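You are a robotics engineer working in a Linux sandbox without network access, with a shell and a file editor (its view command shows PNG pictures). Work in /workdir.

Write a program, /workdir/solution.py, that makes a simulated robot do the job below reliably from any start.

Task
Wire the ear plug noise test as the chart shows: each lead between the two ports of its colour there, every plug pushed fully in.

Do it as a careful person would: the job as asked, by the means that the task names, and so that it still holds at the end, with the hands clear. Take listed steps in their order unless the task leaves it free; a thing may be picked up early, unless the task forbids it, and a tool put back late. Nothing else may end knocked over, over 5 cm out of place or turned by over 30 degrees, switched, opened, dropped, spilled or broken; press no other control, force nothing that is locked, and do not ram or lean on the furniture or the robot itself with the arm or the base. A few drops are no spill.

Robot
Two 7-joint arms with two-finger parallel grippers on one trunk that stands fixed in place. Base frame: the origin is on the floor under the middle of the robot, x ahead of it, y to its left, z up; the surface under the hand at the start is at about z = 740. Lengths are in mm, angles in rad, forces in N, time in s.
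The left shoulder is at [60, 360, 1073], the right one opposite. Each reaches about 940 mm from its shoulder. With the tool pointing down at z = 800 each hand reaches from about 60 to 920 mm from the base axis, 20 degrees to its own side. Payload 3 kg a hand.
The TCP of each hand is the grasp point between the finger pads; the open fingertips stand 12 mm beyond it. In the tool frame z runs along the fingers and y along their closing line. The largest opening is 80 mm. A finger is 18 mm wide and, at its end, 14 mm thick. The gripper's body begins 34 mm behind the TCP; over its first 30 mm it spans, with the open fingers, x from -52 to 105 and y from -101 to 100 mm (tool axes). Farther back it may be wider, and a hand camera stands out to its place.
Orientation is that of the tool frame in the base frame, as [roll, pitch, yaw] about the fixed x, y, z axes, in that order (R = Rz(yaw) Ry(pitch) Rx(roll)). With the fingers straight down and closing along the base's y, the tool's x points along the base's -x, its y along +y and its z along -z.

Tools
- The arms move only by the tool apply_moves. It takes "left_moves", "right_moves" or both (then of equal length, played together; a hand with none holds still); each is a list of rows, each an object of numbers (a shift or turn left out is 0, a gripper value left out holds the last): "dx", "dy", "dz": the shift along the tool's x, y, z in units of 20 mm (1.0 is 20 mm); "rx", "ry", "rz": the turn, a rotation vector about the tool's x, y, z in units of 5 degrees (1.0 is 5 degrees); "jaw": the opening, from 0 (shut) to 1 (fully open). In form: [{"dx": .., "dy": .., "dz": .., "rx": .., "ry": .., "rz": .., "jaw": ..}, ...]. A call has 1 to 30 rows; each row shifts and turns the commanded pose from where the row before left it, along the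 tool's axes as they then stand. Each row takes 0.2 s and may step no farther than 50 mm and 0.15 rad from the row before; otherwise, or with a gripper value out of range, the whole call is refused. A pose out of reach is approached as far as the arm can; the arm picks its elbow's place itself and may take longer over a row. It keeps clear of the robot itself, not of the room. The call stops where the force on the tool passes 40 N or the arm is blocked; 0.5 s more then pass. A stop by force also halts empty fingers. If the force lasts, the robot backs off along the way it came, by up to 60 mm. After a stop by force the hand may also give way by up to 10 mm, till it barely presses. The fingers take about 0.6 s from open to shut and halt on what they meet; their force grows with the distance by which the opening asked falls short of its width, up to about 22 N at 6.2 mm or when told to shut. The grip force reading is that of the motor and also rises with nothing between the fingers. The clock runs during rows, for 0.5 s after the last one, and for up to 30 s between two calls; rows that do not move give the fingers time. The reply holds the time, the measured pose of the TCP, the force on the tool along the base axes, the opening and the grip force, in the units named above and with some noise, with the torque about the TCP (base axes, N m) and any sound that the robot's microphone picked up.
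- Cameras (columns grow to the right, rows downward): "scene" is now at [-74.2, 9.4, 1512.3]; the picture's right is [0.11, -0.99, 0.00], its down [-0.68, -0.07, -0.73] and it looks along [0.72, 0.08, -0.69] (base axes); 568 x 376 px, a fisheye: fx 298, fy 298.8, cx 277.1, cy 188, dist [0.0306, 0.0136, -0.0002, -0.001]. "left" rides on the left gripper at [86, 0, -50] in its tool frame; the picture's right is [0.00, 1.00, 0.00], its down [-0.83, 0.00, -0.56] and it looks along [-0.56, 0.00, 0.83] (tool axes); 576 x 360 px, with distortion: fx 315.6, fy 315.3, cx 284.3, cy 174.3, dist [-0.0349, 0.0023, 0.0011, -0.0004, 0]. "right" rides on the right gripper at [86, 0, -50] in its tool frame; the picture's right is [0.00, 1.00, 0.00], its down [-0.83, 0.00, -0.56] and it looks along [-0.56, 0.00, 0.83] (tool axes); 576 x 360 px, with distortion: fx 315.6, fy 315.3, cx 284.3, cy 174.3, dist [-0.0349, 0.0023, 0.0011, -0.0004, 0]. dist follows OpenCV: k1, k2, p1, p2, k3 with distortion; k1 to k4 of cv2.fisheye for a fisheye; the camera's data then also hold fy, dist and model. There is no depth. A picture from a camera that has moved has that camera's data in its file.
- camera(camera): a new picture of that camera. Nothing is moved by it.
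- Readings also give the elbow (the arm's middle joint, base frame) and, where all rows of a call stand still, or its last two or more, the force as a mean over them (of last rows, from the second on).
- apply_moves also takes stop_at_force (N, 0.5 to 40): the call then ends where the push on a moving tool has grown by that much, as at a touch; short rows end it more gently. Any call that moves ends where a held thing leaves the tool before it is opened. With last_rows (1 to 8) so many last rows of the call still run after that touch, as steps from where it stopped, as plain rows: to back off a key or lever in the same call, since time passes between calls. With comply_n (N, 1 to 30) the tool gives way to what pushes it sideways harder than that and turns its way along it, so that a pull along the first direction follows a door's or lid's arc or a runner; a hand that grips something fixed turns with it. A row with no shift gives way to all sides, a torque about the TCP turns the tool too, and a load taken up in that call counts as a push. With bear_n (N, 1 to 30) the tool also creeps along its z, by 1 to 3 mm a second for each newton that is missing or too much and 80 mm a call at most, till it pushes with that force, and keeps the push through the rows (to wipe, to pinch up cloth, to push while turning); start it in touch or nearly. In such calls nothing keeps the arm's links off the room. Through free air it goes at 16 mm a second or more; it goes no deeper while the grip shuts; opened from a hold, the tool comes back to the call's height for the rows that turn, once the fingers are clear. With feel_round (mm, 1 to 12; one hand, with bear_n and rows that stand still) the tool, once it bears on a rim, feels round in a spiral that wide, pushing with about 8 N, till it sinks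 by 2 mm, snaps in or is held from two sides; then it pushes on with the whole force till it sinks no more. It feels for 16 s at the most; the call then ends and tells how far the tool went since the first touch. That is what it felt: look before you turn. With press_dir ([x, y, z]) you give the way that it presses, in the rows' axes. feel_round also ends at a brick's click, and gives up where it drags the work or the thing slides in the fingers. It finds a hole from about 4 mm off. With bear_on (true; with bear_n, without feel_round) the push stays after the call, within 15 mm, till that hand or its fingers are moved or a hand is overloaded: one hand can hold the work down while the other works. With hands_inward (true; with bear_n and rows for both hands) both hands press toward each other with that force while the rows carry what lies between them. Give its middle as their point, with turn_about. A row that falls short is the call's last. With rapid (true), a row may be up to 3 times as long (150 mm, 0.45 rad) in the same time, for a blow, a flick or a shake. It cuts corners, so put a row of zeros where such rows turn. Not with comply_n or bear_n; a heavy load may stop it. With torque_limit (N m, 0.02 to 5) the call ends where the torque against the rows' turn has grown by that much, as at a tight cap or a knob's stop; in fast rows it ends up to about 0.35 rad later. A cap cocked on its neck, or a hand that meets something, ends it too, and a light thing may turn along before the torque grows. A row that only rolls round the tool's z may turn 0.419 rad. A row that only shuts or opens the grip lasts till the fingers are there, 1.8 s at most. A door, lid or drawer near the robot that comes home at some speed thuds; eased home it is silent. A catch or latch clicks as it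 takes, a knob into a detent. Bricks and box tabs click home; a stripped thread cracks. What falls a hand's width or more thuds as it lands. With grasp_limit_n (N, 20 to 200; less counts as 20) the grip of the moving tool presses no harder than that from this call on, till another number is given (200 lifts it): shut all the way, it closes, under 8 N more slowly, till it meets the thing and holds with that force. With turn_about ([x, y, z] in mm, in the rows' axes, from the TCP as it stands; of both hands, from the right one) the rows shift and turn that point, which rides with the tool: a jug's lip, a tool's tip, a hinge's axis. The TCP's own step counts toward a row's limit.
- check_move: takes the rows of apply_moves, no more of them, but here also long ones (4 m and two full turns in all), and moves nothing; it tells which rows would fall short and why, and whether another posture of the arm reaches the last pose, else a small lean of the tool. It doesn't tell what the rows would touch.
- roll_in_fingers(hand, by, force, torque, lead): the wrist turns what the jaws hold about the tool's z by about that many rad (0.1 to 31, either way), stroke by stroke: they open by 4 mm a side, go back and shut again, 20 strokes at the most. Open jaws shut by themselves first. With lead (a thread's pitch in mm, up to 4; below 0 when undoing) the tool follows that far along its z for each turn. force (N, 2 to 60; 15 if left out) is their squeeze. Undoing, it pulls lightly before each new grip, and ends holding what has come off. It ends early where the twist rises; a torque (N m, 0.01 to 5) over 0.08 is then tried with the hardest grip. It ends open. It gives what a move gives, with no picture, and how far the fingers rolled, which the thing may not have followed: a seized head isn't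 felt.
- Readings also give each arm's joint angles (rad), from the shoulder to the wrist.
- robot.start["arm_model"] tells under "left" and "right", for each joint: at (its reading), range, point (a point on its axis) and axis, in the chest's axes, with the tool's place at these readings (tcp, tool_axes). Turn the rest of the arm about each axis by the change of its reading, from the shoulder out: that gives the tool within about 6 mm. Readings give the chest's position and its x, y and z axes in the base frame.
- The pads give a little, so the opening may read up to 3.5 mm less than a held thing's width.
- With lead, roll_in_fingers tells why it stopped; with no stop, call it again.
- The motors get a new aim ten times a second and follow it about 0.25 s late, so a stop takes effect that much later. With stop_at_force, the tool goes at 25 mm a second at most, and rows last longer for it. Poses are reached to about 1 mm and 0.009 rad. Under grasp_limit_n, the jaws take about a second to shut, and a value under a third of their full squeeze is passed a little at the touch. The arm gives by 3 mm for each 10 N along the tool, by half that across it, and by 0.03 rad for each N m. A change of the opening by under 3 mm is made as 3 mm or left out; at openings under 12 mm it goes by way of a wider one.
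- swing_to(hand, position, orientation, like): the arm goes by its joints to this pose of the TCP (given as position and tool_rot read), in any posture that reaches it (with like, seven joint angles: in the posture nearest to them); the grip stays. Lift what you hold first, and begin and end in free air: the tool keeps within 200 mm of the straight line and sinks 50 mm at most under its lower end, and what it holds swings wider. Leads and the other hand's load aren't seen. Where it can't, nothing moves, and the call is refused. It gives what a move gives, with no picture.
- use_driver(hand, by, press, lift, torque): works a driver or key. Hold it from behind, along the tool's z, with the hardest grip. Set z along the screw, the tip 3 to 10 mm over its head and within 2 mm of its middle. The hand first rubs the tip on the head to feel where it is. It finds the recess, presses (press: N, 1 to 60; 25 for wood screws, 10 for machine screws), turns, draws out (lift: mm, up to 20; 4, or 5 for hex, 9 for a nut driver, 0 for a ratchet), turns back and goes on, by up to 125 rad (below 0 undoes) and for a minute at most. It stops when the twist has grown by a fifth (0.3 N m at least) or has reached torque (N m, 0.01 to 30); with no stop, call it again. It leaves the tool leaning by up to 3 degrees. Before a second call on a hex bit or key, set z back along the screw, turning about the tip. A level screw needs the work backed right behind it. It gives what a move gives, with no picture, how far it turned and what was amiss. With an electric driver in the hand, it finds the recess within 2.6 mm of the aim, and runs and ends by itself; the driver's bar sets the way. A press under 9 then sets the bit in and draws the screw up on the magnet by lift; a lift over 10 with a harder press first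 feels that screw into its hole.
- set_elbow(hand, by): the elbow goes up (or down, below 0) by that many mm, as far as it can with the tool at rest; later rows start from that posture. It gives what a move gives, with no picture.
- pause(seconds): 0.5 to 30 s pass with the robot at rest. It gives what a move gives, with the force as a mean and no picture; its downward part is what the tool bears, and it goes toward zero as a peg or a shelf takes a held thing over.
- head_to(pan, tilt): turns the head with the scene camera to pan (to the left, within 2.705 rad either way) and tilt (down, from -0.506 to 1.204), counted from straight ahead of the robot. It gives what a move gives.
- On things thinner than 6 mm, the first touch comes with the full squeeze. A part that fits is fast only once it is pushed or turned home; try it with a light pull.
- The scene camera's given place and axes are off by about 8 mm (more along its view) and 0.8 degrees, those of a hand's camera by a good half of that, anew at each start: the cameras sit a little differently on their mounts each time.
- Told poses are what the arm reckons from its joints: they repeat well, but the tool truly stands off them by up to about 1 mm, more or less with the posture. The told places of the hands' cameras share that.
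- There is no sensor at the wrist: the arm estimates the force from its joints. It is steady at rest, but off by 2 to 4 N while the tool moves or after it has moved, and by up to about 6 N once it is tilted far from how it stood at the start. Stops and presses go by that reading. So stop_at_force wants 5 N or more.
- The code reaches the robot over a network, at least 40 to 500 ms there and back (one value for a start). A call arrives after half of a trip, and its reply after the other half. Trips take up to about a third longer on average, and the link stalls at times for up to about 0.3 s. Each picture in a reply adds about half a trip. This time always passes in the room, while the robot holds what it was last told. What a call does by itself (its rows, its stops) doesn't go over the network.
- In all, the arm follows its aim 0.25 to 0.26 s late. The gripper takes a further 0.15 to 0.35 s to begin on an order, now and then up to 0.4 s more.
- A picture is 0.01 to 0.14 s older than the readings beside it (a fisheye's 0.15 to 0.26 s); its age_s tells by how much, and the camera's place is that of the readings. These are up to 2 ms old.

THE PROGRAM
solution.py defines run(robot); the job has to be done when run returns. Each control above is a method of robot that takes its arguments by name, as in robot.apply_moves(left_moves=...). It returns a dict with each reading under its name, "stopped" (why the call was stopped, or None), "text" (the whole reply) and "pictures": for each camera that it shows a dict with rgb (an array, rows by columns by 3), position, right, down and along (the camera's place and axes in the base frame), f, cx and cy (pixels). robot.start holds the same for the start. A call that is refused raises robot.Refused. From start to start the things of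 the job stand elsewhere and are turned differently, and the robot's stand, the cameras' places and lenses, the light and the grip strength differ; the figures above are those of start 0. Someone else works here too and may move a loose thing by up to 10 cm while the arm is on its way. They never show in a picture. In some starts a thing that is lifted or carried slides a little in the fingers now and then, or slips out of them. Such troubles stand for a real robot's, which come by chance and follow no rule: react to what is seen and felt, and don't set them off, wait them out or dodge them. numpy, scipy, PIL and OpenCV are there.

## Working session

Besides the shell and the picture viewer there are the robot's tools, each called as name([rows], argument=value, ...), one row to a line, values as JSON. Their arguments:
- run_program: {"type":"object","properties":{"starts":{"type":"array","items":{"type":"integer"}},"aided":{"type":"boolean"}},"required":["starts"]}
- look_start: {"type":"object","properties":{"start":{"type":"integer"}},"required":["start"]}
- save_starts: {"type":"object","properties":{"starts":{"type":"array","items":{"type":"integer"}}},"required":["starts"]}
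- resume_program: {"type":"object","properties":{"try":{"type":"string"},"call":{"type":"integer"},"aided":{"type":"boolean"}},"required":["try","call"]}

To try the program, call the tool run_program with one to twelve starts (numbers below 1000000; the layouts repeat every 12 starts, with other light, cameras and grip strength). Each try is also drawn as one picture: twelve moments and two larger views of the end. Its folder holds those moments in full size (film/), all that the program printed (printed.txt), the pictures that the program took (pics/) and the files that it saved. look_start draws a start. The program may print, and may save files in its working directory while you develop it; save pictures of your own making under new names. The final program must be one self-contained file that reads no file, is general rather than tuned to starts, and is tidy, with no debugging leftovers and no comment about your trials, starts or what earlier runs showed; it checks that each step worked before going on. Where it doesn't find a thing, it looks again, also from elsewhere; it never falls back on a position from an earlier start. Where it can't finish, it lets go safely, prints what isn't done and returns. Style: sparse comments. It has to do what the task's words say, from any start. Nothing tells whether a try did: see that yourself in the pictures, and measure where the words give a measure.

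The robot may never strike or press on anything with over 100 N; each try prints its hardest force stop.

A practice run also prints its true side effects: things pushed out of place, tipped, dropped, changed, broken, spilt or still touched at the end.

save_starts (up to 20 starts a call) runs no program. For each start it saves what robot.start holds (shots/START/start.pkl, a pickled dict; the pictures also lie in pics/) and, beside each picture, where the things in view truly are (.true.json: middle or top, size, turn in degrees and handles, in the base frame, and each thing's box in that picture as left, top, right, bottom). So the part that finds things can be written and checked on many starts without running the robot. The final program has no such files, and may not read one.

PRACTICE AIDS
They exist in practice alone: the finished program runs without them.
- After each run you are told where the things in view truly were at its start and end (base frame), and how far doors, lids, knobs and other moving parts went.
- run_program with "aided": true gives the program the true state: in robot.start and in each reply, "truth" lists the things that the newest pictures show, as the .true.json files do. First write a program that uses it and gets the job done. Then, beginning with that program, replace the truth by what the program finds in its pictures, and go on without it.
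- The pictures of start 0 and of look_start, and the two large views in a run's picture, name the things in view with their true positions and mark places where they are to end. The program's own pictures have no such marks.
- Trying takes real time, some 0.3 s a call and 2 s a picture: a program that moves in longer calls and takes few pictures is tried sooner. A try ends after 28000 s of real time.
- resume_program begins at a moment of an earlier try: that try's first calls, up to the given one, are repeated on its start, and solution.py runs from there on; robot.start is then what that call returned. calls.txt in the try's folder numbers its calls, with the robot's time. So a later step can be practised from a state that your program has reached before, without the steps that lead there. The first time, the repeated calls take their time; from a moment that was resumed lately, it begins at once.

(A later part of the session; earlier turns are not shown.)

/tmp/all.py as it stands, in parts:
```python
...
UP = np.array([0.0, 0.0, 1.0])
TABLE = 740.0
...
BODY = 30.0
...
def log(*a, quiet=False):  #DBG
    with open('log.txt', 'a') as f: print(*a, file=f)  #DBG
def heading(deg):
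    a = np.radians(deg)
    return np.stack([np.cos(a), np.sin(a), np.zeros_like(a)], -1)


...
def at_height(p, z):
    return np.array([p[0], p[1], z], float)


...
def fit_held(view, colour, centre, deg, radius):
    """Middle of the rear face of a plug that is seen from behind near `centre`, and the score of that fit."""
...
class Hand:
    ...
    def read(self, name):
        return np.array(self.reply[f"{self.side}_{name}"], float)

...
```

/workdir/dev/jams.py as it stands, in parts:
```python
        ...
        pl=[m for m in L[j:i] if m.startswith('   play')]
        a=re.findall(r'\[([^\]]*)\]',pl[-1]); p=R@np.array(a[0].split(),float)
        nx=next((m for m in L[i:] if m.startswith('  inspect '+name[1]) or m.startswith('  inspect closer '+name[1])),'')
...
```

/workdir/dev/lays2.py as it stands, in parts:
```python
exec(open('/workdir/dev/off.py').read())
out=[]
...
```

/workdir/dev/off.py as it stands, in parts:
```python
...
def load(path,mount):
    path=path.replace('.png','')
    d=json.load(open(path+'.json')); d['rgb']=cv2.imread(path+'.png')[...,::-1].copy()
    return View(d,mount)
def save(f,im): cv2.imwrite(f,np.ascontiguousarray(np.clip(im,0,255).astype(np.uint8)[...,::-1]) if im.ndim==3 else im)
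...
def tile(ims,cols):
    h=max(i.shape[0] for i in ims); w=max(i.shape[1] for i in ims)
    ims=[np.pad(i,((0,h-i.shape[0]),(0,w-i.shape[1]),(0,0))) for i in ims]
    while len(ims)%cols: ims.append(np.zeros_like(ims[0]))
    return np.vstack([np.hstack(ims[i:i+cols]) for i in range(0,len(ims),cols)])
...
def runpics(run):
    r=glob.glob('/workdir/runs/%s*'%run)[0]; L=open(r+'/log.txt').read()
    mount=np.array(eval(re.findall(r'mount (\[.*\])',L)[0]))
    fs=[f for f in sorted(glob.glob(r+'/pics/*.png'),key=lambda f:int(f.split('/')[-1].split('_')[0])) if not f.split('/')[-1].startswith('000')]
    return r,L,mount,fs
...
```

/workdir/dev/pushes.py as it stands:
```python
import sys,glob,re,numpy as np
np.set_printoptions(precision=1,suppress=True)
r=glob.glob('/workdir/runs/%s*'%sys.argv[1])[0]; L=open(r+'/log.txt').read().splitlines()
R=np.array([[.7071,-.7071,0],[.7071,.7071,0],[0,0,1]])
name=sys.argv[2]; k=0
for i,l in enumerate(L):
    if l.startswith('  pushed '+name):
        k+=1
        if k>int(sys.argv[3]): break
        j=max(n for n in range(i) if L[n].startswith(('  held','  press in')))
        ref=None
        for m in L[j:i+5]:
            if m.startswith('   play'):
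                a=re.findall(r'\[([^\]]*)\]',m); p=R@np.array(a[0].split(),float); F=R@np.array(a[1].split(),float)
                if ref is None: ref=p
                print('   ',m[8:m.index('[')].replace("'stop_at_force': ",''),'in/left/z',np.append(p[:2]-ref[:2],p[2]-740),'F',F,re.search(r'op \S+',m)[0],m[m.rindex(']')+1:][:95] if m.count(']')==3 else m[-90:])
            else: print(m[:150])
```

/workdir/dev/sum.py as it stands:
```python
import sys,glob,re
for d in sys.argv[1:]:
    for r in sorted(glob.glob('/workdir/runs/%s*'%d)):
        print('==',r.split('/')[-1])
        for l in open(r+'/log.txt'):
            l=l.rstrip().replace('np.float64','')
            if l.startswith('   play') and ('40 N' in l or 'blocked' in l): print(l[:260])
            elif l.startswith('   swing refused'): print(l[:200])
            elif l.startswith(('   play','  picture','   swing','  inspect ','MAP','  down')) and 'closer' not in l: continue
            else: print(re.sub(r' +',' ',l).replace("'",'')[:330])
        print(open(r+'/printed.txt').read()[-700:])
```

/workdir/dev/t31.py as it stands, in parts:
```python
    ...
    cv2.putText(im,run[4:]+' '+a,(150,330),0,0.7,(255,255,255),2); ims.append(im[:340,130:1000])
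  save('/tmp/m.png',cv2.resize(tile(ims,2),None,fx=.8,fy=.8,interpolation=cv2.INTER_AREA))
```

```bash
cd /workdir; python3 dev/pushes.py 029_start72 "level meter LEFT" 3 | grep -v "{}  in.*op 25" | cut -c1-150; python3 dev/pushes.py 029_start92 "test ears RIGHT" 3 | grep -v "{}  in.*op 25"| cut -c1-150;  python3 dev/pushes.py 029_start91 "level meter LEFT" 3 | grep -v "{}  in.*op 25"| cut -c1-150
```

```text
  held [-4.4 -1.1  2.8] 0.53
    3 {9}  in/left/z [ 0.  0. 45.] F [-1.3 -2.1 -1. ] op 13.7   
    1 {}  in/left/z [ 8.9  0.7 44.5] F [-1.1 -0.6 -0.2] op 13.7   
    1 {}  in/left/z [ 8.9  0.3 45.8] F [-1.1 -0.5 -0.4] op 13.7   
    1 {}  in/left/z [ 8.1  0.9 44.5] F [-0.2 -1.2 -0.2] op 13.7   
    1 {}  in/left/z [ 8.1  0.9 44.5] F [-0.2 -1.2 -0.1] op 13.7   
    14 {6}  in/left/z [14.3  0.4 43.7] F [-1.3 -1.3 -2.2] op 13.7   stopped in row 10 (left hand): TOUCH; the commanded pose now lies on the row's lin
  poke 0 0 depth 0.9 side -0.1 up -1.2
    8 {9}  in/left/z [14.4  0.1 43.9] F [-1.8 -1.1 -2.1] op 13.7   stopped in row 5 (left hand): TOUCH; the commanded pose now lies on the row's line,
  again depth 0.9 True F [-1.8 -1.1 -2.1]
    1 {}  in/left/z [ 9.4  0.6 44.8] F [-0.6 -1.3 -0.8] op 13.7   
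    1 {}  in/left/z [ 9.4  0.5 46.5] F [-0.8 -1.3 -0.5] op 13.7   
    1 {}  in/left/z [ 7.9  0.1 46.4] F [-0.6 -1.6 -0.1] op 13.7   
    1 {}  in/left/z [ 8.4  0.9 47.7] F [-0.4 -1.6  0.3] op 13.7   
    1 {}  in/left/z [ 8.6  1.  46.6] F [-0.7 -1.6  0.7] op 13.7   
    14 {6}  in/left/z [13.2  0.6 46.2] F [-2.2 -2.3  0.6] op 13.7   stopped in row 9 (left hand): TOUCH; the commanded pose now lies on the row's line
  poke 0 2 depth -0.2 side 0.1 up -0.7
    8 {9}  in/left/z [13.3  0.8 46.2] F [-2.  -2.   1.5] op 13.7   stopped in row 5 (left hand): TOUCH; the commanded pose now lies on the row's line,
  again depth -0.1 True F [-2.  -2.   1.5]
    1 {}  in/left/z [ 8.5  0.1 47.1] F [-0.4 -0.5 -0.1] op 13.7   
    1 {}  in/left/z [ 8.9  0.4 42.2] F [ 0.4 -0.6  0.2] op 13.7   
    1 {}  in/left/z [ 8.1  1.  43.3] F [-0.  -1.1 -0.7] op 13.7   
    1 {}  in/left/z [ 8.8  0.6 43.2] F [-0.4 -0.5 -1. ] op 13.7   
    14 {6}  in/left/z [20.9  0.4 41.8] F [-0.1  0.4  0.1] op 13.7   stopped in row 14 (left hand): TOUCH; the commanded pose now lies on the row's lin
  poke 0 -2 depth 7.4 side -0.2 up -1.1
    3 {12}  in/left/z [21.2  0.1 42.1] F [-5.6  0.9 -3.9] op 13.7   
    5 {32}  in/left/z [22.6  0.4 42.6] F [-33.5  -1.7   1.8] op 13.7   
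  push [-20.9   0.2   0.5] None F [-33.5  -1.7   1.8]
  pushed level meter LEFT  slid -24.9 short 9.2
  picture 52 left
  press in level meter LEFT [19.5 -1.   0. ]
    12 {8}  in/left/z [44.1  0.5 48.2] F [-0.6 -1.3  0.7] op 25.8   
    1 {}  in/left/z [44.   0.8 48.2] F [-0.5 -0.2  1. ] op 13.7   
    11 {32}  in/left/z [59.5  2.1 46.8] F [-30.2  -2.2   2. ] op 13.7   
  push [-6.2  1.2 -1.4] None F [-30.2  -2.2   2. ]
    2 {32}  in/left/z [61.8  2.1 47. ] F [-30.    0.8   0.2] op 13.7   
  push [-3.9  1.3 -1.2] None F [-30.    0.8   0.2]
    2 {32}  in/left/z [66.   2.3 47.7] F [-28.2   3.   -0.5] op 13.7   
  push [ 0.4  1.4 -0.5] None F [-28.2   3.   -0.5]
    3 {32}  in/left/z [70.4  1.9 48.9] F [-30.2   3.9  -1. ] op 13.7   
  push [4.7 1.1 0.7] None F [-30.2   3.9  -1. ]
    4 {32}  in/left/z [70.9  2.2 49.6] F [-3.8 -0.1  1.7] op 13.7   stopped in row 4 (left hand): the force on the tool passed its limit at 44 N (the 
  pushed level meter LEFT  slid 1.2 short 0.0
    1 {26}  in/left/z [70.9  2.2 49.5] F [-1.6  0.1  2.1] op 13.7   
  picture 58 left
  press in level meter LEFT [20. -2.  0.]
    12 {8}  in/left/z [43.5  0.1 47.9] F [ 0.  -0.8 -0.1] op 25.5   
    1 {}  in/left/z [43.6  1.4 48. ] F [-0.6 -0.7  0.6] op 13.7   
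    11 {32}  in/left/z [59.7  2.6 46.6] F [-28.8   1.9   0.6] op 13.7   
  push [-6.6  1.2 -1.4] None F [-28.8   1.9   0.6]
    2 {32}  in/left/z [62.2  3.1 47.1] F [-29.3   3.4  -0.7] op 13.7   
  push [-4.2  1.7 -0.9] None F [-29.3   3.4  -0.7]
    2 {32}  in/left/z [72.1  1.7 50.5] F [-0.7 -2.   0.1] op 13.7   stopped in row 2 (left hand): the force on the tool passed its limit at 40 N (the 
  pushed level meter LEFT  slid 1.7 short 0.0
    1 {26}  in/left/z [72.   1.8 50.6] F [ 1.3 -2.6  0.5] op 13.7   
  picture 64 left
  held [-0.5  0.4  1.6] 0.60
  ring off left 0.81 up 0.27 like 0.98 score 0.99
    2 {9}  in/left/z [ 0.  0. 46.] F [-0.1  0.5 -0.2] op 14.0   
    1 {}  in/left/z [ 8.9  0.  45.9] F [-1.1 -0.6  0.9] op 14.0   
    1 {}  in/left/z [ 8.9  0.1 47.4] F [-0.4 -0.8 -0.8] op 14.0   
    1 {}  in/left/z [ 9.   0.2 46.4] F [0.4 0.8 0.4] op 14.0   
    13 {6}  in/left/z [15.9 -0.6 45.6] F [-0.7  0.  -0.4] op 14.0   stopped in row 9 (left hand): TOUCH; the commanded pose now lies on the row's line
  poke 0 0 depth 1.9 side -0.7 up -0.9
    7 {9}  in/left/z [21.9 -0.1 45.4] F [-4.7 -1.   1. ] op 14.0   
  again depth 7.9 False F [-4.7 -1.   1. ]
    11 {32}  in/left/z [29.3 -0.3 46. ] F [-1.5 -0.9  2.9] op 14.0   stopped in row 8 (left hand): TOUCH; the commanded pose now lies on the row's lin
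  pushed test ears RIGHT  slid -18.8 short 0.0
    1 {26}  in/left/z [29.1 -0.3 45.7] F [ 2.9 -0.8 -0.4] op 14.0   
  picture 42 left
  press in test ears RIGHT [16.   0.5  0. ]
    12 {8}  in/left/z [43.8  0.4 48.2] F [-0.4  0.8  1.5] op 25.9   
    1 {}  in/left/z [43.8  0.4 48.2] F [-0.3  0.7  1.7] op 13.6   
    10 {32}  in/left/z [49.9  0.1 46.9] F [-0.4 -0.3  0.8] op 14.0   stopped in row 9 (left hand): TOUCH; the commanded pose now lies on the row's lin
  pushed test ears RIGHT  slid -16.7 short 0.0
    1 {26}  in/left/z [49.9  0.1 47. ] F [2.3 0.1 0.1] op 14.0   
  picture 48 left
  press in test ears RIGHT [14.5  1.   0. ]
    12 {8}  in/left/z [43.9 -0.2 46.8] F [-0.5 -0.4  1.7] op 25.9   
    1 {}  in/left/z [44.1  0.2 46.9] F [ 0.4 -1.1  0. ] op 14.0   
    9 {32}  in/left/z [51.7 -0.2 47.9] F [ 6.9 -0.6  0.2] op 14.0   stopped in row 7 (left hand): TOUCH; the commanded pose now lies on the row's line
  pushed test ears RIGHT  slid -13.4 short 0.0
    1 {26}  in/left/z [51.4 -0.4 47.7] F [9.2 1.6 0.1] op 14.0   
  held [-3.   0.6  2.7] 0.61
  ring off left -0.01 up 0.30 like 0.94 score 0.60
    2 {9}  in/left/z [ 0.   0.  46.3] F [-0.2 -0.8 -1.2] op 14.0   
    1 {}  in/left/z [ 8.8 -0.1 46.4] F [-1.1 -0.8 -2.2] op 14.0   
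    1 {}  in/left/z [ 9.4 -0.4 45.6] F [-2.2 -1.2 -1.3] op 14.0   
    14 {6}  in/left/z [21.  -0.2 46.4] F [-4.2 -1.  -2.5] op 14.0   
  poke 0 0 depth 6.7 side 0.3 up 0.6
    11 {32}  in/left/z [45.8  0.6 45. ] F [-12.2  -0.   -2.9] op 14.2   
  push [ 1.5  0.7 -1.4] None F [-12.2   0.   -2.9]
    2 {32}  in/left/z [49.6 -0.1 47.2] F [-10.6   0.6  -2. ] op 14.2   
  push [ 5.4 -0.   0.8] None F [-10.6   0.6  -2. ]
    2 {32}  in/left/z [52.   0.6 47.2] F [-19.2  -2.2  -1.7] op 14.2   
  push [7.7 0.7 0.8] None F [-19.2  -2.1  -1.7]
    3 {32}  in/left/z [52.   0.7 47.3] F [-37.7  -2.6   0.5] op 14.2   
  push [7.8 0.8 0.9] None F [-37.7  -2.5   0.5]
    4 {32}  in/left/z [52.   0.1 47. ] F [-5.8 -0.4 -0.9] op 14.2   stopped in row 3 (left hand): the force on the tool passed its limit at 46 N (the 
  pushed level meter LEFT  slid 3.7 short 0.3
    1 {26}  in/left/z [51.8 -0.1 47.3] F [-1.   0.3 -1.3] op 14.2   
    1 {}  in/left/z [51.5  0.4 47.4] F [-0.8  0.4 -1.7] op 26.2   
    7 {}  in/left/z [  6.9   0.3 116.4] F [-0.5 -1.6 -1.1] op 26.2   
  picture 55 left
  press in level meter LEFT [  0. -10.   9.]
    12 {8}  in/left/z [43.8  6.6 47.9] F [-1.6 -0.6 -1.1] op 25.4   
    1 {}  in/left/z [43.7  6.6 47.9] F [-1.7 -0.7 -1.2] op 13.6   
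    3 {32}  in/left/z [49.7  6.9 47.8] F [-4.6 -0.2 -2.2] op 13.6   
  push [ 3.6 -0.2 -0.1] None F [-4.6 -0.2 -2.2]
    2 {32}  in/left/z [50.8  7.1 47.8] F [-12.9  -2.1  -0.8] op 13.6   
  push [ 4.7  0.  -0.1] None F [-13.1  -2.   -0.8]
    2 {32}  in/left/z [51.6  7.5 47.3] F [-20.4  -4.9  -0.1] op 13.6   
  push [ 5.6  0.5 -0.6] None F [-21.   -4.8  -0.1]
    3 {32}  in/left/z [52.5  8.1 47.3] F [-33.2  -7.7   0.7] op 13.6   
  push [ 6.6  1.1 -0.6] None F [-34.   -7.6   0.7]
    4 {32}  in/left/z [53.   7.1 47.6] F [-2.9 -1.6 -2. ] op 13.7   stopped in row 3 (left hand): the force on the tool passed its limit at 40 N (the 
  pushed level meter LEFT  slid 3.0 short 0.0
    1 {26}  in/left/z [53.1  7.3 47.5] F [-6.9 -1.8 -2.3] op 13.7   
  picture 69 left
  held [-3.4  0.1  2.4] 0.67
  ring off left -0.96 up 0.47 like 0.98 score 1.00
    2 {9}  in/left/z [ 0.   0.  46.1] F [-1.8 -0.9 -1.1] op 13.6   
    1 {}  in/left/z [ 9.3  0.7 46.2] F [-1.2 -1.1  0.3] op 13.6   
    14 {6}  in/left/z [16.1  1.3 46.8] F [-1.4 -0.3 -1.1] op 13.6   stopped in row 11 (left hand): TOUCH; the commanded pose now lies on the row's lin
  poke 0 0 depth 1.8 side 0.6 up 0.9
    8 {9}  in/left/z [16.3  1.  46.7] F [-1.4 -0.1 -1.8] op 13.6   stopped in row 5 (left hand): TOUCH; the commanded pose now lies on the row's line,
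  again depth 2.0 True F [-1.4 -0.1 -1.8]
    1 {}  in/left/z [ 9.3  0.3 46.8] F [-1.9 -1.3 -0.8] op 13.6   
    1 {}  in/left/z [ 9.5  0.3 48.7] F [-2.1 -1.3 -1.1] op 13.6   
    1 {}  in/left/z [ 9.4  0.4 48.5] F [-2.2 -1.3 -1. ] op 13.6   
    1 {}  in/left/z [ 9.2  1.  47. ] F [-1.3 -1.8 -0.5] op 13.6   
    1 {}  in/left/z [ 9.3  0.8 48.3] F [-1.1 -1.2 -0.6] op 13.6   
    14 {6}  in/left/z [16.3  0.5 49.2] F [-3.2 -1.8 -0.1] op 13.6   stopped in row 9 (left hand): TOUCH; the commanded pose now lies on the row's line
  poke 0 2 depth 2.1 side -0.1 up 1.3
    8 {9}  in/left/z [16.4  0.7 48.8] F [-3.  -1.4 -0.1] op 13.6   stopped in row 5 (left hand): TOUCH; the commanded pose now lies on the row's line,
  again depth 2.1 True F [-3.  -1.4 -0.1]
    1 {}  in/left/z [10.3  0.4 48.9] F [-2.2 -0.9 -0.7] op 13.6   
    1 {}  in/left/z [10.1  0.6 44.9] F [-1.8 -1.4  0. ] op 13.6   
    1 {}  in/left/z [ 9.1  0.9 43.7] F [-1.9 -1.1  0.1] op 13.6   
    14 {6}  in/left/z [17.4  1.1 43.5] F [-2.2 -0.9 -2.8] op 13.6   stopped in row 12 (left hand): TOUCH; the commanded pose now lies on the row's lin
  poke 0 -2 depth 3.1 side 0.5 up -0.4
    8 {9}  in/left/z [23.8  1.1 44.5] F [ 0.4 -0.1 -1.1] op 13.6   
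  again depth 9.6 False F [ 0.4 -0.1 -1.1]
    3 {12}  in/left/z [25.3  0.8 44.9] F [-2.2 -0.1 -2.2] op 13.6   
    9 {32}  in/left/z [45.7  1.1 46.4] F [-7.6  0.6 -0.4] op 13.6  snap 
  push [1.5 0.1 1.5] snap F [-7.6  0.6 -0.4]
  pushed level meter LEFT snap slid -2.5 short 0.0
    1 {26}  in/left/z [45.7  1.1 46.3] F [-4.  -0.1 -1.5] op 13.6   
  picture 106 left
```

```bash
cd /workdir; python3 dev/sum.py 029_start91 | grep -v "ring off\|push back\|shut in\|inspect closer" | cut -c1-200 | sed -n 13,110p
```

```text
limits (array([-338., 55.]), array([414., 239.]))
options [(r, -191, 92, -132, 0, 0), (r, 267, 106, 46, 0, 0), (y, -246, 195, -136, 0, 0), (y, 213, 190, 44, 0, 0), (g, 173, 137, 44, 0, 0), (g, -285, 141, -136, 0, 0), (b, -288, 76, -136, 0, 0), (b, 17
 lay blue at (-186, 162, -104)
 pinch -294.0 77.0 deg 14 tilt 24 open 36 over -32 fwd False cost 7.1
options [(r, 267, 106, 46, 1, 0), (r, -191, 91, -134, 1, 0), (y, -246, 194, -135, 0, 0), (y, 212, 190, 43, 0, 0), (g, -285, 140, -136, 1, 0), (g, 173, 136, 43, 1, 0), (b, 192, 69, 61, 0, 0), (b, -222,
 lay blue at (139, 59, -12)
 pinch 129.0 54.0 deg -9 tilt 24 open 57 over 44 fwd True cost 4.4
options [(r, 268, 106, 46, 1, 0), (r, -192, 92, -134, 1, 0), (y, -246, 195, -137, 1, 0), (y, 213, 190, 43, 1, 0), (g, -285, 140, -136, 1, 0), (g, 174, 136, 43, 1, 0), (b, -222, 181, -116, 0, 0), (b, 1
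 grip blue 120.0 60.0 -42 skew 0 tilt 31 behind 27 -> test ears LEFT back 0
 held [-1.7 0.1 1.6] 0.70
 poke 0 0 depth 3.3 side 0.7 up -0.8
 again depth 3.8 True F [-0.5 -3.8 -3.2]
 poke 0 2 depth 2.4 side 1.2 up -1.6
 again depth 2.5 True F [-1.1 0.2 -1.1]
 poke 0 -2 depth 8.1 side 0.2 up -0.8
 push [-0.1 1.1 0.9] None F [-15.4 -2.8 0.3]
 push [2.4 0.6 0.8] snap F [-17.2 -1.7 0.7]
 pushed test ears LEFT snap slid -1.6 short 0.0
options [(r, 267, 106, 46, 0, 0), (r, -191, 91, -136, 0, 0), (y, -245, 195, -139, 0, 0), (y, 212, 190, 42, 0, 0), (g, -285, 140, -136, 1, 0), (g, 173, 136, 44, 1, 0), (b, -212, 182, -131, 0, 0)]
 lay blue at (-145, 183, -113) regrip
 pinch -208.0 183.0 deg -127 tilt 0 open 22 over -17 fwd True cost 0.8
 regrip: off [ 0.4 -0.3 -0.4]
 grip blue -134.0 188.0 -113 skew 14 tilt 31 behind 27 -> level meter LEFT back 0
 held [-3.7 0.3 4. ] 0.63
 poke 0 0 depth 2.4 side -0.4 up 0.1
 again depth 2.6 True F [-2. -0.8 -1. ]
 poke 0 2 depth 2.6 side -0.3 up -0.2
 again depth 2.8 True F [-2.9 -1.2 1. ]
 poke 0 -2 depth 3.0 side 0.0 up -0.6
 again depth 3.0 True F [-3.7 -0.2 -0.7]
 poke 0 4 depth 3.0 side 0.5 up -0.2
 again depth 3.3 True F [-2.1 1.1 -0.7]
 poke 0 -4 depth 3.3 side -0.4 up -0.7
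 again depth 3.5 True F [-3.7 0.7 1.7]
 poke 2 0 depth 3.7 side -0.2 up -0.9
 again depth 3.9 True F [-2.8 0.8 0.1]
 poke -2 0 depth 3.7 side 0.5 up -0.4
 again depth 4.4 True F [-2. -1.5 0.6]
 poke 0 -6 depth 4.6 side 0.1 up -0.6
 again depth 4.8 True F [-3.5 -1. -0.3]
 poke 0 6 depth 4.8 side 0.4 up -0.9
 again depth 5.4 True F [-2.2 -0.1 -1.5]
 trouble with plug in hand: the blue plug missed the level meter LEFT socket
SETBACK the blue plug missed the level meter LEFT socket
 level meter [670.5 -26.2 780.8] -44.8
options [(r, 267, 106, 45, 0, 0), (r, -192, 91, -135, 0, 0), (y, 212, 190, 44, 0, 0), (y, -246, 190, -140, 0, 0), (g, -285, 140, -136, 0, 0), (g, 173, 136, 44, 0, 0), (b, -143, 186, -104, 0, 0)]
 grip blue -143.0 186.0 -108 skew 0 tilt 31 behind 21 -> level meter LEFT back 0
 held [-3. 0.6 2.7] 0.61
 poke 0 0 depth 6.7 side 0.3 up 0.6
 push [ 1.5 0.7 -1.4] None F [-12.2 0. -2.9]
 push [ 5.4 -0. 0.8] None F [-10.6 0.6 -2. ]
 push [7.7 0.7 0.8] None F [-19.2 -2.1 -1.7]
 push [7.8 0.8 0.9] None F [-37.7 -2.5 0.5]
 pushed level meter LEFT slid 3.7 short 0.3
 level meter [672. -26.3 780.4] -44.9
 press in level meter LEFT [ 7. -5.5 -5. ]
SETBACK the blue lead is not in the fingers
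 press in level meter LEFT [ 0. -10. 9.]
 push [ 3.6 -0.2 -0.1] None F [-4.6 -0.2 -2.2]
 push [ 4.7 0. -0.1] None F [-13.1 -2. -0.8]
 push [ 5.6 0.5 -0.6] None F [-21. -4.8 -0.1]
 push [ 6.6 1.1 -0.6] None F [-34. -7.6 0.7]
   play 4 {'stop_at_force': 32} [669.1  -1.  787.6] F [-3.2  0.9 -2. ] op 13.7 q [ 0.4  0.8  0.2  1.9  0.2 -0.2 -0.3]  stopped in row 3 (left hand): the force on the tool passed its limit at 40 N (the
 pushed level meter LEFT slid 3.0 short 0.0
 level meter [670.7 -26. 780.7] -44.8
options [(r, 266, 106, 46, 1, 0), (r, -192, 91, -137, 1, 0), (y, 212, 190, 45, 0, 0), (y, -246, 190, -141, 0, 0), (g, -285, 140, -136, 1, 0), (g, 173, 136, 43, 1, 0), (b, -116, 18, -125, 0, 0)]
 lay blue at (-10, 70, -64)
 pinch -68.0 50.0 deg -42 tilt 24 open 25 over 40 fwd True cost 4.7
options [(r, 267, 106, 46, 1, 0), (r, -191, 91, -139, 1, 0), (y, 212, 190, 46, 1, 0), (y, -246, 190, -141, 1, 0), (g, -285, 140, -136, 1, 0), (g, 177, 136, 44, 1, 0), (b, -32, 90, -104, 0, 0)]
SETBACK the fingers met something above the table
options [(r, 266, 106, 46, 1, 0), (r, -193, 92, -137, 1, 0), (y, 212, 190, 46, 1, 0), (y, -246, 191, -141, 1, 0), (g, -285, 141, -136, 1, 0), (g, 173, 136, 42, 1, 0), (b, -43, 88, -110, 0, 0)]
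 lay blue at (-10, 68, -56) regrip
 pinch -37.0 90.0 deg -78 tilt 0 open 36 over -17 fwd True cost 3.5
 regrip: off [-0.1 -0.7 -0.8]
 grip blue -8.0 80.0 -56 skew 51 tilt 31 behind 27 -> level meter LEFT back 0
 held [0.7 0.3 2.3] 0.60
 poke 0 0 depth 0.6 side 0.5 up -0.1
 again depth 0.8 True F [-2. -0.3 -2.1]
 poke 0 2 depth 1.0 side -0.2 up -0.1
 again depth 1.1 True F [-3.8 -1.8 -0.9]
 poke 0 -2 depth 1.1 side 0.5 up -0.8
 again depth 1.2 True F [-2.2 -0.3 0.2]
 poke 0 4 depth 1.1 side -0.3 up -0.3
 again depth 1.3 True F [-1.3 -1. -0.1]
 poke 0 -4 depth 1.1 side -0.3 up -0.8
 again depth 1.4 True F [-3.5 0.7 -2.8]
 poke 2 0 depth 1.5 side 0.1 up 0.3
 again depth 1.8 True F [-0.9 -1.9 -1. ]
 poke -2 0 depth 1.8 side 0.0 up -0.1
 again depth 2.0 True F [-1.7 -0.6 -1.5]
 poke 0 -6 depth 2.1 side 0.2 up -0.1
 again depth 2.3 True F [-1.1 -0.3 -1.8]
 poke 0 6 depth 2.3 side 0.4 up -0.6
 again depth 2.7 True F [-1.8 -0.6 -2.7]
 trouble with plug in hand: the blue plug missed the level meter LEFT socket
SETBACK the blue plug missed the level meter LEFT socket
 level meter [671.4 -26.2 780.4] -44.8
options [(r, 265, 105, 46, 1, 0), (r, -194, 91, -137, 1, 0), (y, 212, 190, 46, 1, 0), (y, -246, 190, -142, 1, 0), (g, -285, 140, -136, 1, 0), (g, 173, 136, 44, 1, 0), (b, -21, 65, -73, 0, 0)]
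```

```bash
cd /workdir; cat > dev/pokes.py <<'EOF'
import sys,glob,re,numpy as np
rows=[]
for d in sys.argv[1:]:
  for r in sorted(glob.glob('/workdir/runs/%s*'%d)):
    L=open(r+'/log.txt').read().splitlines()
    G=[i for i,l in enumerate(L) if l.startswith('  grip ')]
    ups=[]
    for i in G:
        j=next((k for k in range(i+1,len(L)) if L[k].startswith(('  pushed','SETBACK'))),None)
        if j is None: continue
        seg=L[i:j+1]; h=[s for s in seg if s.startswith('  held')]; pk=[s.split() for s in seg if s.startswith('  poke')]
        if not h: continue
        slip=np.array(re.search(r'\[(.*)\]',h[-1])[1].split(),float)
        ring=[s for s in seg if s.startswith('  ring off')]
        g=L[i].split(); kind='JACK' if 'LEFT' in L[i] or 'RIGHT' in L[i] else 'small'
        pre=L[i-1] if 'regrip' in L[i-1] else next((s for s in L[i-4:i] if 'regrip:' in s),'')
        res='SLIP' if not pk else 'MISS' if 'missed' in seg[-1] else '%s,%s'%tuple(pk[-1][1:3])
        first=float(pk[0][4]) if pk else 0
        rows.append((kind,slip[2],r[-2:],slip,g[g.index('tilt')+1],g[g.index('behind')+1],'R' if pre else ' ',res,first,'snap' in seg[-1],seg[-1].split()[-1],' '.join(ring[-1].split()[3:6:2]) if ring else '-',' '.join(g[g.index('->')+1:-2])))
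for k in ('JACK','small'):
    R=[r for r in rows if r[0]==k]
    for lo,hi in ((-9,-1),(-1,0),(0,0.8),(0.8,1.5),(1.5,2.2),(2.2,3),(3,9)):
        S=[r for r in R if lo<=r[1]<hi]
        from collections import Counter
        print(k,lo,hi,len(S),dict(Counter(r[7] for r in S)),'direct',sum(r[8]>=6 for r in S),'snap',sum(r[9] for r in S),'of',sum(r[10]=='0.0' for r in S))
for r in sorted(rows,key=lambda r:(r[0],r[1])):
    if r[7]!='0,0': print(*r[:1],*r[2:])
EOF
python3 dev/pokes.py 027 029
```

```text
JACK -9 -1 4 {'0,-4': 1, '0,-2': 1, '0,0': 2} direct 1 snap 2 of 3
JACK -1 0 24 {'0,0': 22, '0,-2': 1, 'SLIP': 1} direct 19 snap 21 of 21
JACK 0 0.8 35 {'0,0': 32, '0,2': 1, '0,-2': 1, 'SLIP': 1} direct 31 snap 27 of 27
JACK 0.8 1.5 5 {'0,0': 5} direct 2 snap 5 of 5
JACK 1.5 2.2 11 {'0,0': 8, '0,2': 2, '0,-2': 1} direct 2 snap 7 of 9
JACK 2.2 3 8 {'0,-2': 4, '0,0': 2, '0,2': 1, 'MISS': 1} direct 2 snap 4 of 5
JACK 3 9 4 {'0,2': 1, 'MISS': 1, '0,0': 2} direct 0 snap 1 of 1
small -9 -1 2 {'0,-2': 1, '0,0': 1} direct 0 snap 2 of 2
small -1 0 20 {'0,0': 20} direct 3 snap 19 of 16
small 0 0.8 28 {'0,0': 22, '0,2': 4, 'SLIP': 1, '2,0': 1} direct 4 snap 26 of 22
small 0.8 1.5 13 {'0,0': 8, '0,2': 3, '0,6': 1, 'SLIP': 1} direct 0 snap 12 of 10
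small 1.5 2.2 16 {'0,0': 13, 'MISS': 1, '0,2': 2} direct 1 snap 12 of 15
small 2.2 3 9 {'MISS': 2, '0,0': 3, '2,0': 1, '0,2': 2, 'SLIP': 1} direct 0 snap 4 of 6
small 3 9 3 {'SLIP': 1, '0,0': 2} direct 0 snap 2 of 2
JACK 93 [ 4.6  0.6 -2.3] 24 27   0,-2 2.1 False 4.8 - level meter RIGHT
JACK 77 [ 0.2 -0.2 -2.2] 31 21   0,-4 0.9 False 0.0 - test ears RIGHT
JACK 72 [12.  -0.7 -0.6] 31 27 R 0,-2 4.7 True 0.0 -0.11 0.58 test ears RIGHT
JACK 93 [16.3  0.6 -0.3] 31 27 R SLIP 0 False fingers - level meter RIGHT
JACK 77 [-2.6 -0.2  0.2] 31 21   0,2 -1.4 False 5.1 -10.08 0.34 level meter LEFT
JACK 81 [-0.5  0.7  0.4] 31 21   0,-2 0.1 False 4.7 0.29 0.23 level meter RIGHT
JACK 85 [16.6  1.1  0.4] 31 27 R SLIP 0 False fingers - level meter LEFT
JACK 90 [-3.9  0.6  1.6] 31 27 R 0,2 3.5 True 0.0 -0.28 -0.18 test ears LEFT
JACK 91 [-1.7  0.1  1.6] 31 27   0,-2 3.3 True 0.0 -0.19 -0.14 test ears LEFT
JACK 77 [-3.  -0.   1.8] 31 21   0,2 2.0 True 0.0 -0.09 -0.35 test ears LEFT
JACK 91 [0.7 0.3 2.3] 31 27 R MISS 0.6 False socket -0.23 0.04 level meter LEFT
JACK 91 [-1.9 -0.6  2.3] 31 27   0,-2 -1.5 True 0.0 -0.34 -0.34 test ears RIGHT
JACK 86 [-6.9  0.   2.4] 24 21   0,-2 -3.9 True 0.0 - test ears RIGHT
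JACK 91 [-3.4  0.1  2.4] 31 27   0,-2 1.8 True 0.0 -0.96 0.47 level meter LEFT
JACK 89 [-1.1  2.2  2.6] 31 27   0,2 -0.1 True 0.0 -0.40 -0.69 test ears LEFT
JACK 72 [-4.4 -1.1  2.8] 24 21   0,-2 0.9 False 9.2 - level meter LEFT
JACK 73 [-4.1  0.5  3. ] 24 21   0,2 3.2 False 8.5 - level meter LEFT
JACK 91 [-3.7  0.3  4. ] 31 27 R MISS 2.4 False socket 0.31 0.12 level meter LEFT
small 77 [ 4.6 -0.4 -1.2] 31 27 R 0,-2 1.1 True 0.0 -0.20 0.10 battery pack POWER
small 80 [-3.7  0.3  0.1] 31 27   0,2 3.0 True 0.0 -0.43 0.12 battery pack POWER
small 89 [-5.5  2.6  0.1] 31 27 R 0,2 3.4 True 0.0 -0.09 0.31 battery pack POWER
small 81 [-1.9  0.2  0.5] 31 27   0,2 3.5 True 0.0 -0.00 0.08 level meter POWER
small 76 [-0.2  0.2  0.7] 31 27   0,2 3.9 True 0.0 -0.08 -0.16 level meter POWER
small 90 [-16.6  -0.6   0.7] 31 27 R SLIP 0 False fingers - battery pack POWER
small 90 [-7.6 -0.1  0.7] 31 27   2,0 -1.3 True 0.0 0.04 0.21 battery pack POWER
small 76 [2.9 0.1 0.8] 31 27 R 0,2 3.6 True 0.0 -0.62 -0.20 battery pack POWER
small 82 [1.1 1.  0.8] 31 27   0,2 2.9 True 0.0 0.12 0.23 level meter POWER
small 88 [-3.2  2.3  1.1] 31 27   0,2 2.0 True 0.0 1.31 0.33 level meter POWER
small 80 [-1.4  0.7  1.3] 31 27   0,6 3.0 True 0.0 -0.12 0.50 level meter POWER
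small 72 [-16.6  -0.2   1.4] 31 27 R SLIP 0 False fingers - battery pack POWER
small 87 [-1.3  1.5  1.5] 31 27 R 0,2 3.2 True 0.0 -0.02 -0.08 battery pack POWER
small 76 [-3.5  0.5  1.7] 31 27   MISS -1.6 False socket -0.33 0.06 speaker INPUT
small 83 [0.4 0.7 1.8] 31 27   0,2 4.6 False 0.0 -0.04 0.06 speaker INPUT
small 83 [0.7 1.  2.2] 31 27   0,2 4.6 False 0.0 0.22 -0.11 battery pack POWER
small 74 [-5.1  1.6  2.4] 31 27 R 2,0 -0.6 True 0.0 0.28 0.25 battery pack POWER
small 91 [-4.1  0.2  2.4] 31 27   0,2 2.0 True 0.0 -0.57 0.57 level meter POWER
small 91 [-1.1  0.2  2.6] 31 27   MISS 0.2 False socket - battery pack POWER
small 73 [10.1  0.8  2.7] 31 27 R MISS 1.8 False socket -0.18 -0.02 battery pack POWER
small 90 [-16.6   0.6   2.7] 31 27 R SLIP 0 False fingers - level meter TONE
small 85 [-14.9   1.9   3.4] 31 27 R SLIP 0 False fingers - level meter TONE
```

```bash
cd /workdir; cat > /tmp/t.py <<'EOF'
exec(open('/workdir/dev/off.py').read())
ims=[]
for r0 in sorted(glob.glob('/workdir/runs/029*')):
    run=r0.split('/')[-1]; r,L,mount,fs=runpics(run); L=L.splitlines()
    for i,l in enumerate(L):
        if not l.startswith('  regrip:'): continue
        n=int(L[i+1].split()[1]); pl=[m for m in L[:i] if m.startswith('   play')][-1]
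        place=np.array(re.search(r'\[([^\]]*)\]',pl)[1].split(),float)
        g=next(m for m in L[i:] if m.startswith(('  grip','SETBACK')))
        if g.startswith('SET'): continue
        gs=g.split(); colour=gs[1]; deg=float(gs[4]); behind=float(gs[gs.index('behind')+1]); radius=7.5 if colour in('red','blue') else 6
        nx=next(m for m in L[i+3:] if m.startswith(('  held','SETBACK')))
        v=load(fs[n-1],mount); usual=at_height(place+(behind-BODY)*heading(deg),TABLE+radius)
        fits=[fit_held(v,colour,usual+k*heading(deg),deg,radius) for k in (-22,0,22)]
        rear,score=max(fits,key=lambda f:f[1]); off=np.array([heading(deg),heading(deg+90),UP])@(rear-usual)
        print(run[-2:],n,colour,off.round(1),'%.2f'%score,'|',nx[:50])
        if abs(off[0])>9 or 'SET' in nx or '16' in nx:
            im=np.ascontiguousarray(v.rgb[150:,140:430]*1.2); cv2.putText(im,'%s %d %.0f'%(run[-2:],n,off[0]),(5,20),0,.6,(255,0,255),2); ims.append(im)
save('/tmp/m.png',tile(ims,5))
EOF
python3 /tmp/t.py
```

```text
72 42 red [38.3  3.8  1.5] 0.48 |   held [ 1.  -0.3  0.2] 0.58
72 81 blue [-11.8  -1.    2.2] 0.51 |   held [ 0.5 -0.9 -0.5] 0.68
72 89 red [-9.  -0.6  0.5] 0.41 |   held [11.1 -0.9  0.2] 0.61
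72 98 green [5.9 3.4 2.3] 0.42 |   held [-16.6  -0.2   1.4] 0.69
85 43 blue [12.8 -3.3  1.3] 0.37 |   held [16.6  1.1  0.4] 0.55
85 87 yellow [-14.9   0.4   2. ] 0.44 |   held [-14.9   1.9   3.4] 0.39
86 75 yellow [4.7 3.  0.1] 0.65 |   held [-4.2  0.9 -0.7] 0.73
86 96 green [2.6 3.  0.6] 0.88 |   held [-0.8  0.6  0.6] 0.65
87 51 red [ 8.6 -2.6  1.4] 0.76 |   held [5.6 0.5 0.7] 0.77
87 109 green [-9.9  4.4  4. ] 0.51 |   held [-1.4  1.7  2.2] 0.69
88 113 green [4.9 1.2 2.9] 0.64 |   held [-1.4  1.8  2.7] 0.68
89 43 blue [-3.2 -1.5  0.5] 0.51 |   held [-1.7  2.8  0.2] 0.74
89 83 green [-20.4   3.9   1.3] 0.37 |   held [-5.   2.7  0.5] 0.77
90 36 blue [-10.1   4.4   2.9] 0.31 |   held [-3.9  0.6  1.6] 0.64
90 90 green [14.9 -4.4 -0.1] 0.46 | SETBACK the green lead is not in the fingers
90 97 green [-27.2   3.4  -3.9] 0.20 |   held [-16.6  -0.6   0.7] 0.57
90 106 green [-13.5  -2.2   1.1] 0.33 | SETBACK the green lead is not in the fingers
90 125 yellow [-15.8   3.1   4.3] 0.74 |   held [-16.6   0.6   2.7] 0.70
91 43 blue [-1.4 -4.   4.2] 0.56 |   held [-3.7  0.3  4. ] 0.63
91 94 blue [4.  0.7 1.8] 0.41 |   held [0.7 0.3 2.3] 0.60
93 49 blue [ 2.1 -0.8  0.5] 0.56 |   held [-0.7  0.8 -0.4] 0.67
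93 63 red [14.6 -4.4  0.3] 0.49 |   held [16.3  0.6 -0.3] 0.57
93 97 green [30.9 -1.7  0.7] 0.16 |   held [ 5.8  0.7 -0.1] 0.54
93 105 green [-4.1 -2.2  0.5] 0.69 |   held [-7.2  1.4 -0.9] 0.61
94 57 red [0.5 1.8 1.8] 0.69 |   held [ 0.4 -1.2  0.1] 0.71
94 83 yellow [ 6.2 -1.9  0.5] 0.63 |   held [ 1.7 -0.8 -0.1] 0.62
95 37 blue [ 4.9 -0.9  0.4] 0.59 |   held [-0.9  0.1 -1.8] 0.58
95 62 green [-7.4 -4.4  0.7] 0.50 |   held [ 4.9  0.1 -1.3] 0.75
95 70 green [-1.4  4.  -0.1] 0.63 |   held [ 7.9 -0.1 -1.3] 0.59
```

View /tmp/m.png

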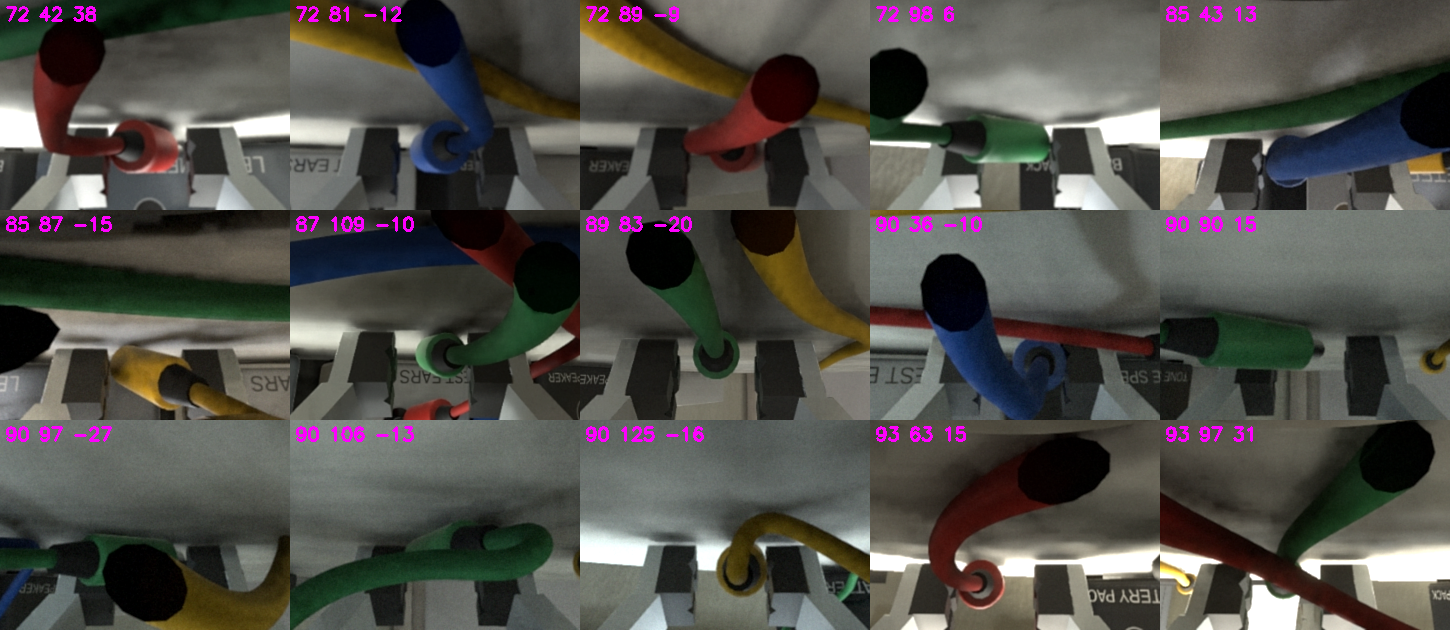

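```bash
cd /workdir; wc -l src/*.py; cat dev/build.py; cat dev/ed.py
```

```text
  157 src/a_geom.py
   48 src/b_sock.py
  100 src/c_row.py
   93 src/d_bench.py
  281 src/e_map.py
   18 src/f_chart.py
  186 src/g_hand.py
  227 src/h_plan.py
  663 src/i_job.py
 1773 total
import glob,sys,re,pickle
import numpy as np
src=''.join(open(f).read() for f in sorted(glob.glob('/workdir/src/*.py')))
if 'final' in sys.argv: src=''.join(l for l in src.splitlines(True) if '#DBG' not in l)
if 'resume' in sys.argv:
    run,n=sys.argv[2],int(sys.argv[3]); r=glob.glob('/workdir/runs/%s*'%run)[0]
    st=pickle.load(open(glob.glob(r+'/map%02d*.pkl'%n)[0],'rb'))
    mount=st.get('mount'); mount=eval(re.findall(r'mount (\[.*\])',open(r+'/log.txt').read())[-1]) if mount is None else mount.tolist()
    fs=[f for f in sorted(glob.glob(r+'/pics/*.png'),key=lambda f:int(f.split('/')[-1].split('_')[0])) if not f.split('/')[-1].startswith('000')]
    print('resume',r.split('/')[-1],'at call',fs[st['views'][2]-1].split('/')[-1])
    src=src.replace('        self.prepare()\n','        restore(self)\n')+'''
def restore(job):
    job.mount[:] = %r; b = job.bench = Bench(np.array(%r), %r); job.hand.stay()
    for d, (f, deg) in zip(b.devices, %r): d.face, d.deg = np.array(f), deg
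    for s, (c, f, h) in zip(b.sockets, %r): s.colour, s.filled, s.home = c, f, h
    b.limits = tuple(np.array(x) for x in %r)
'''%(mount,st['middle'].tolist(),float(st['deg']),[(f.tolist(),float(d)) for f,d in st['devices']],[(c,bool(f),bool(h)) for c,f,h in st['sockets']],[x.tolist() for x in st['limits']])
if 'resume' in sys.argv and len(sys.argv)>4: src=src.replace('ROUNDS = 40','ROUNDS = '+sys.argv[4])
compile(src,'solution.py','exec')
open('/workdir/solution.py','w').write(src); print(len(src.splitlines()),'lines')
def sub(f,a,b,n=1):
    s=open(f).read(); assert s.count(a)>=1,(f,a); assert n!=1 or s.count(a)==1,(f,a,s.count(a)); open(f,'w').write(s.replace(a,b))
def between(f,start,end,new):
    s=open(f).read(); i=s.index(start); j=s.index(end,i) if end else len(s); open(f,'w').write(s[:i]+new+s[j:])
A,E,D,G,H,J='src/a_geom.py','src/e_map.py','src/d_bench.py','src/g_hand.py','src/h_plan.py','src/i_job.py'
```

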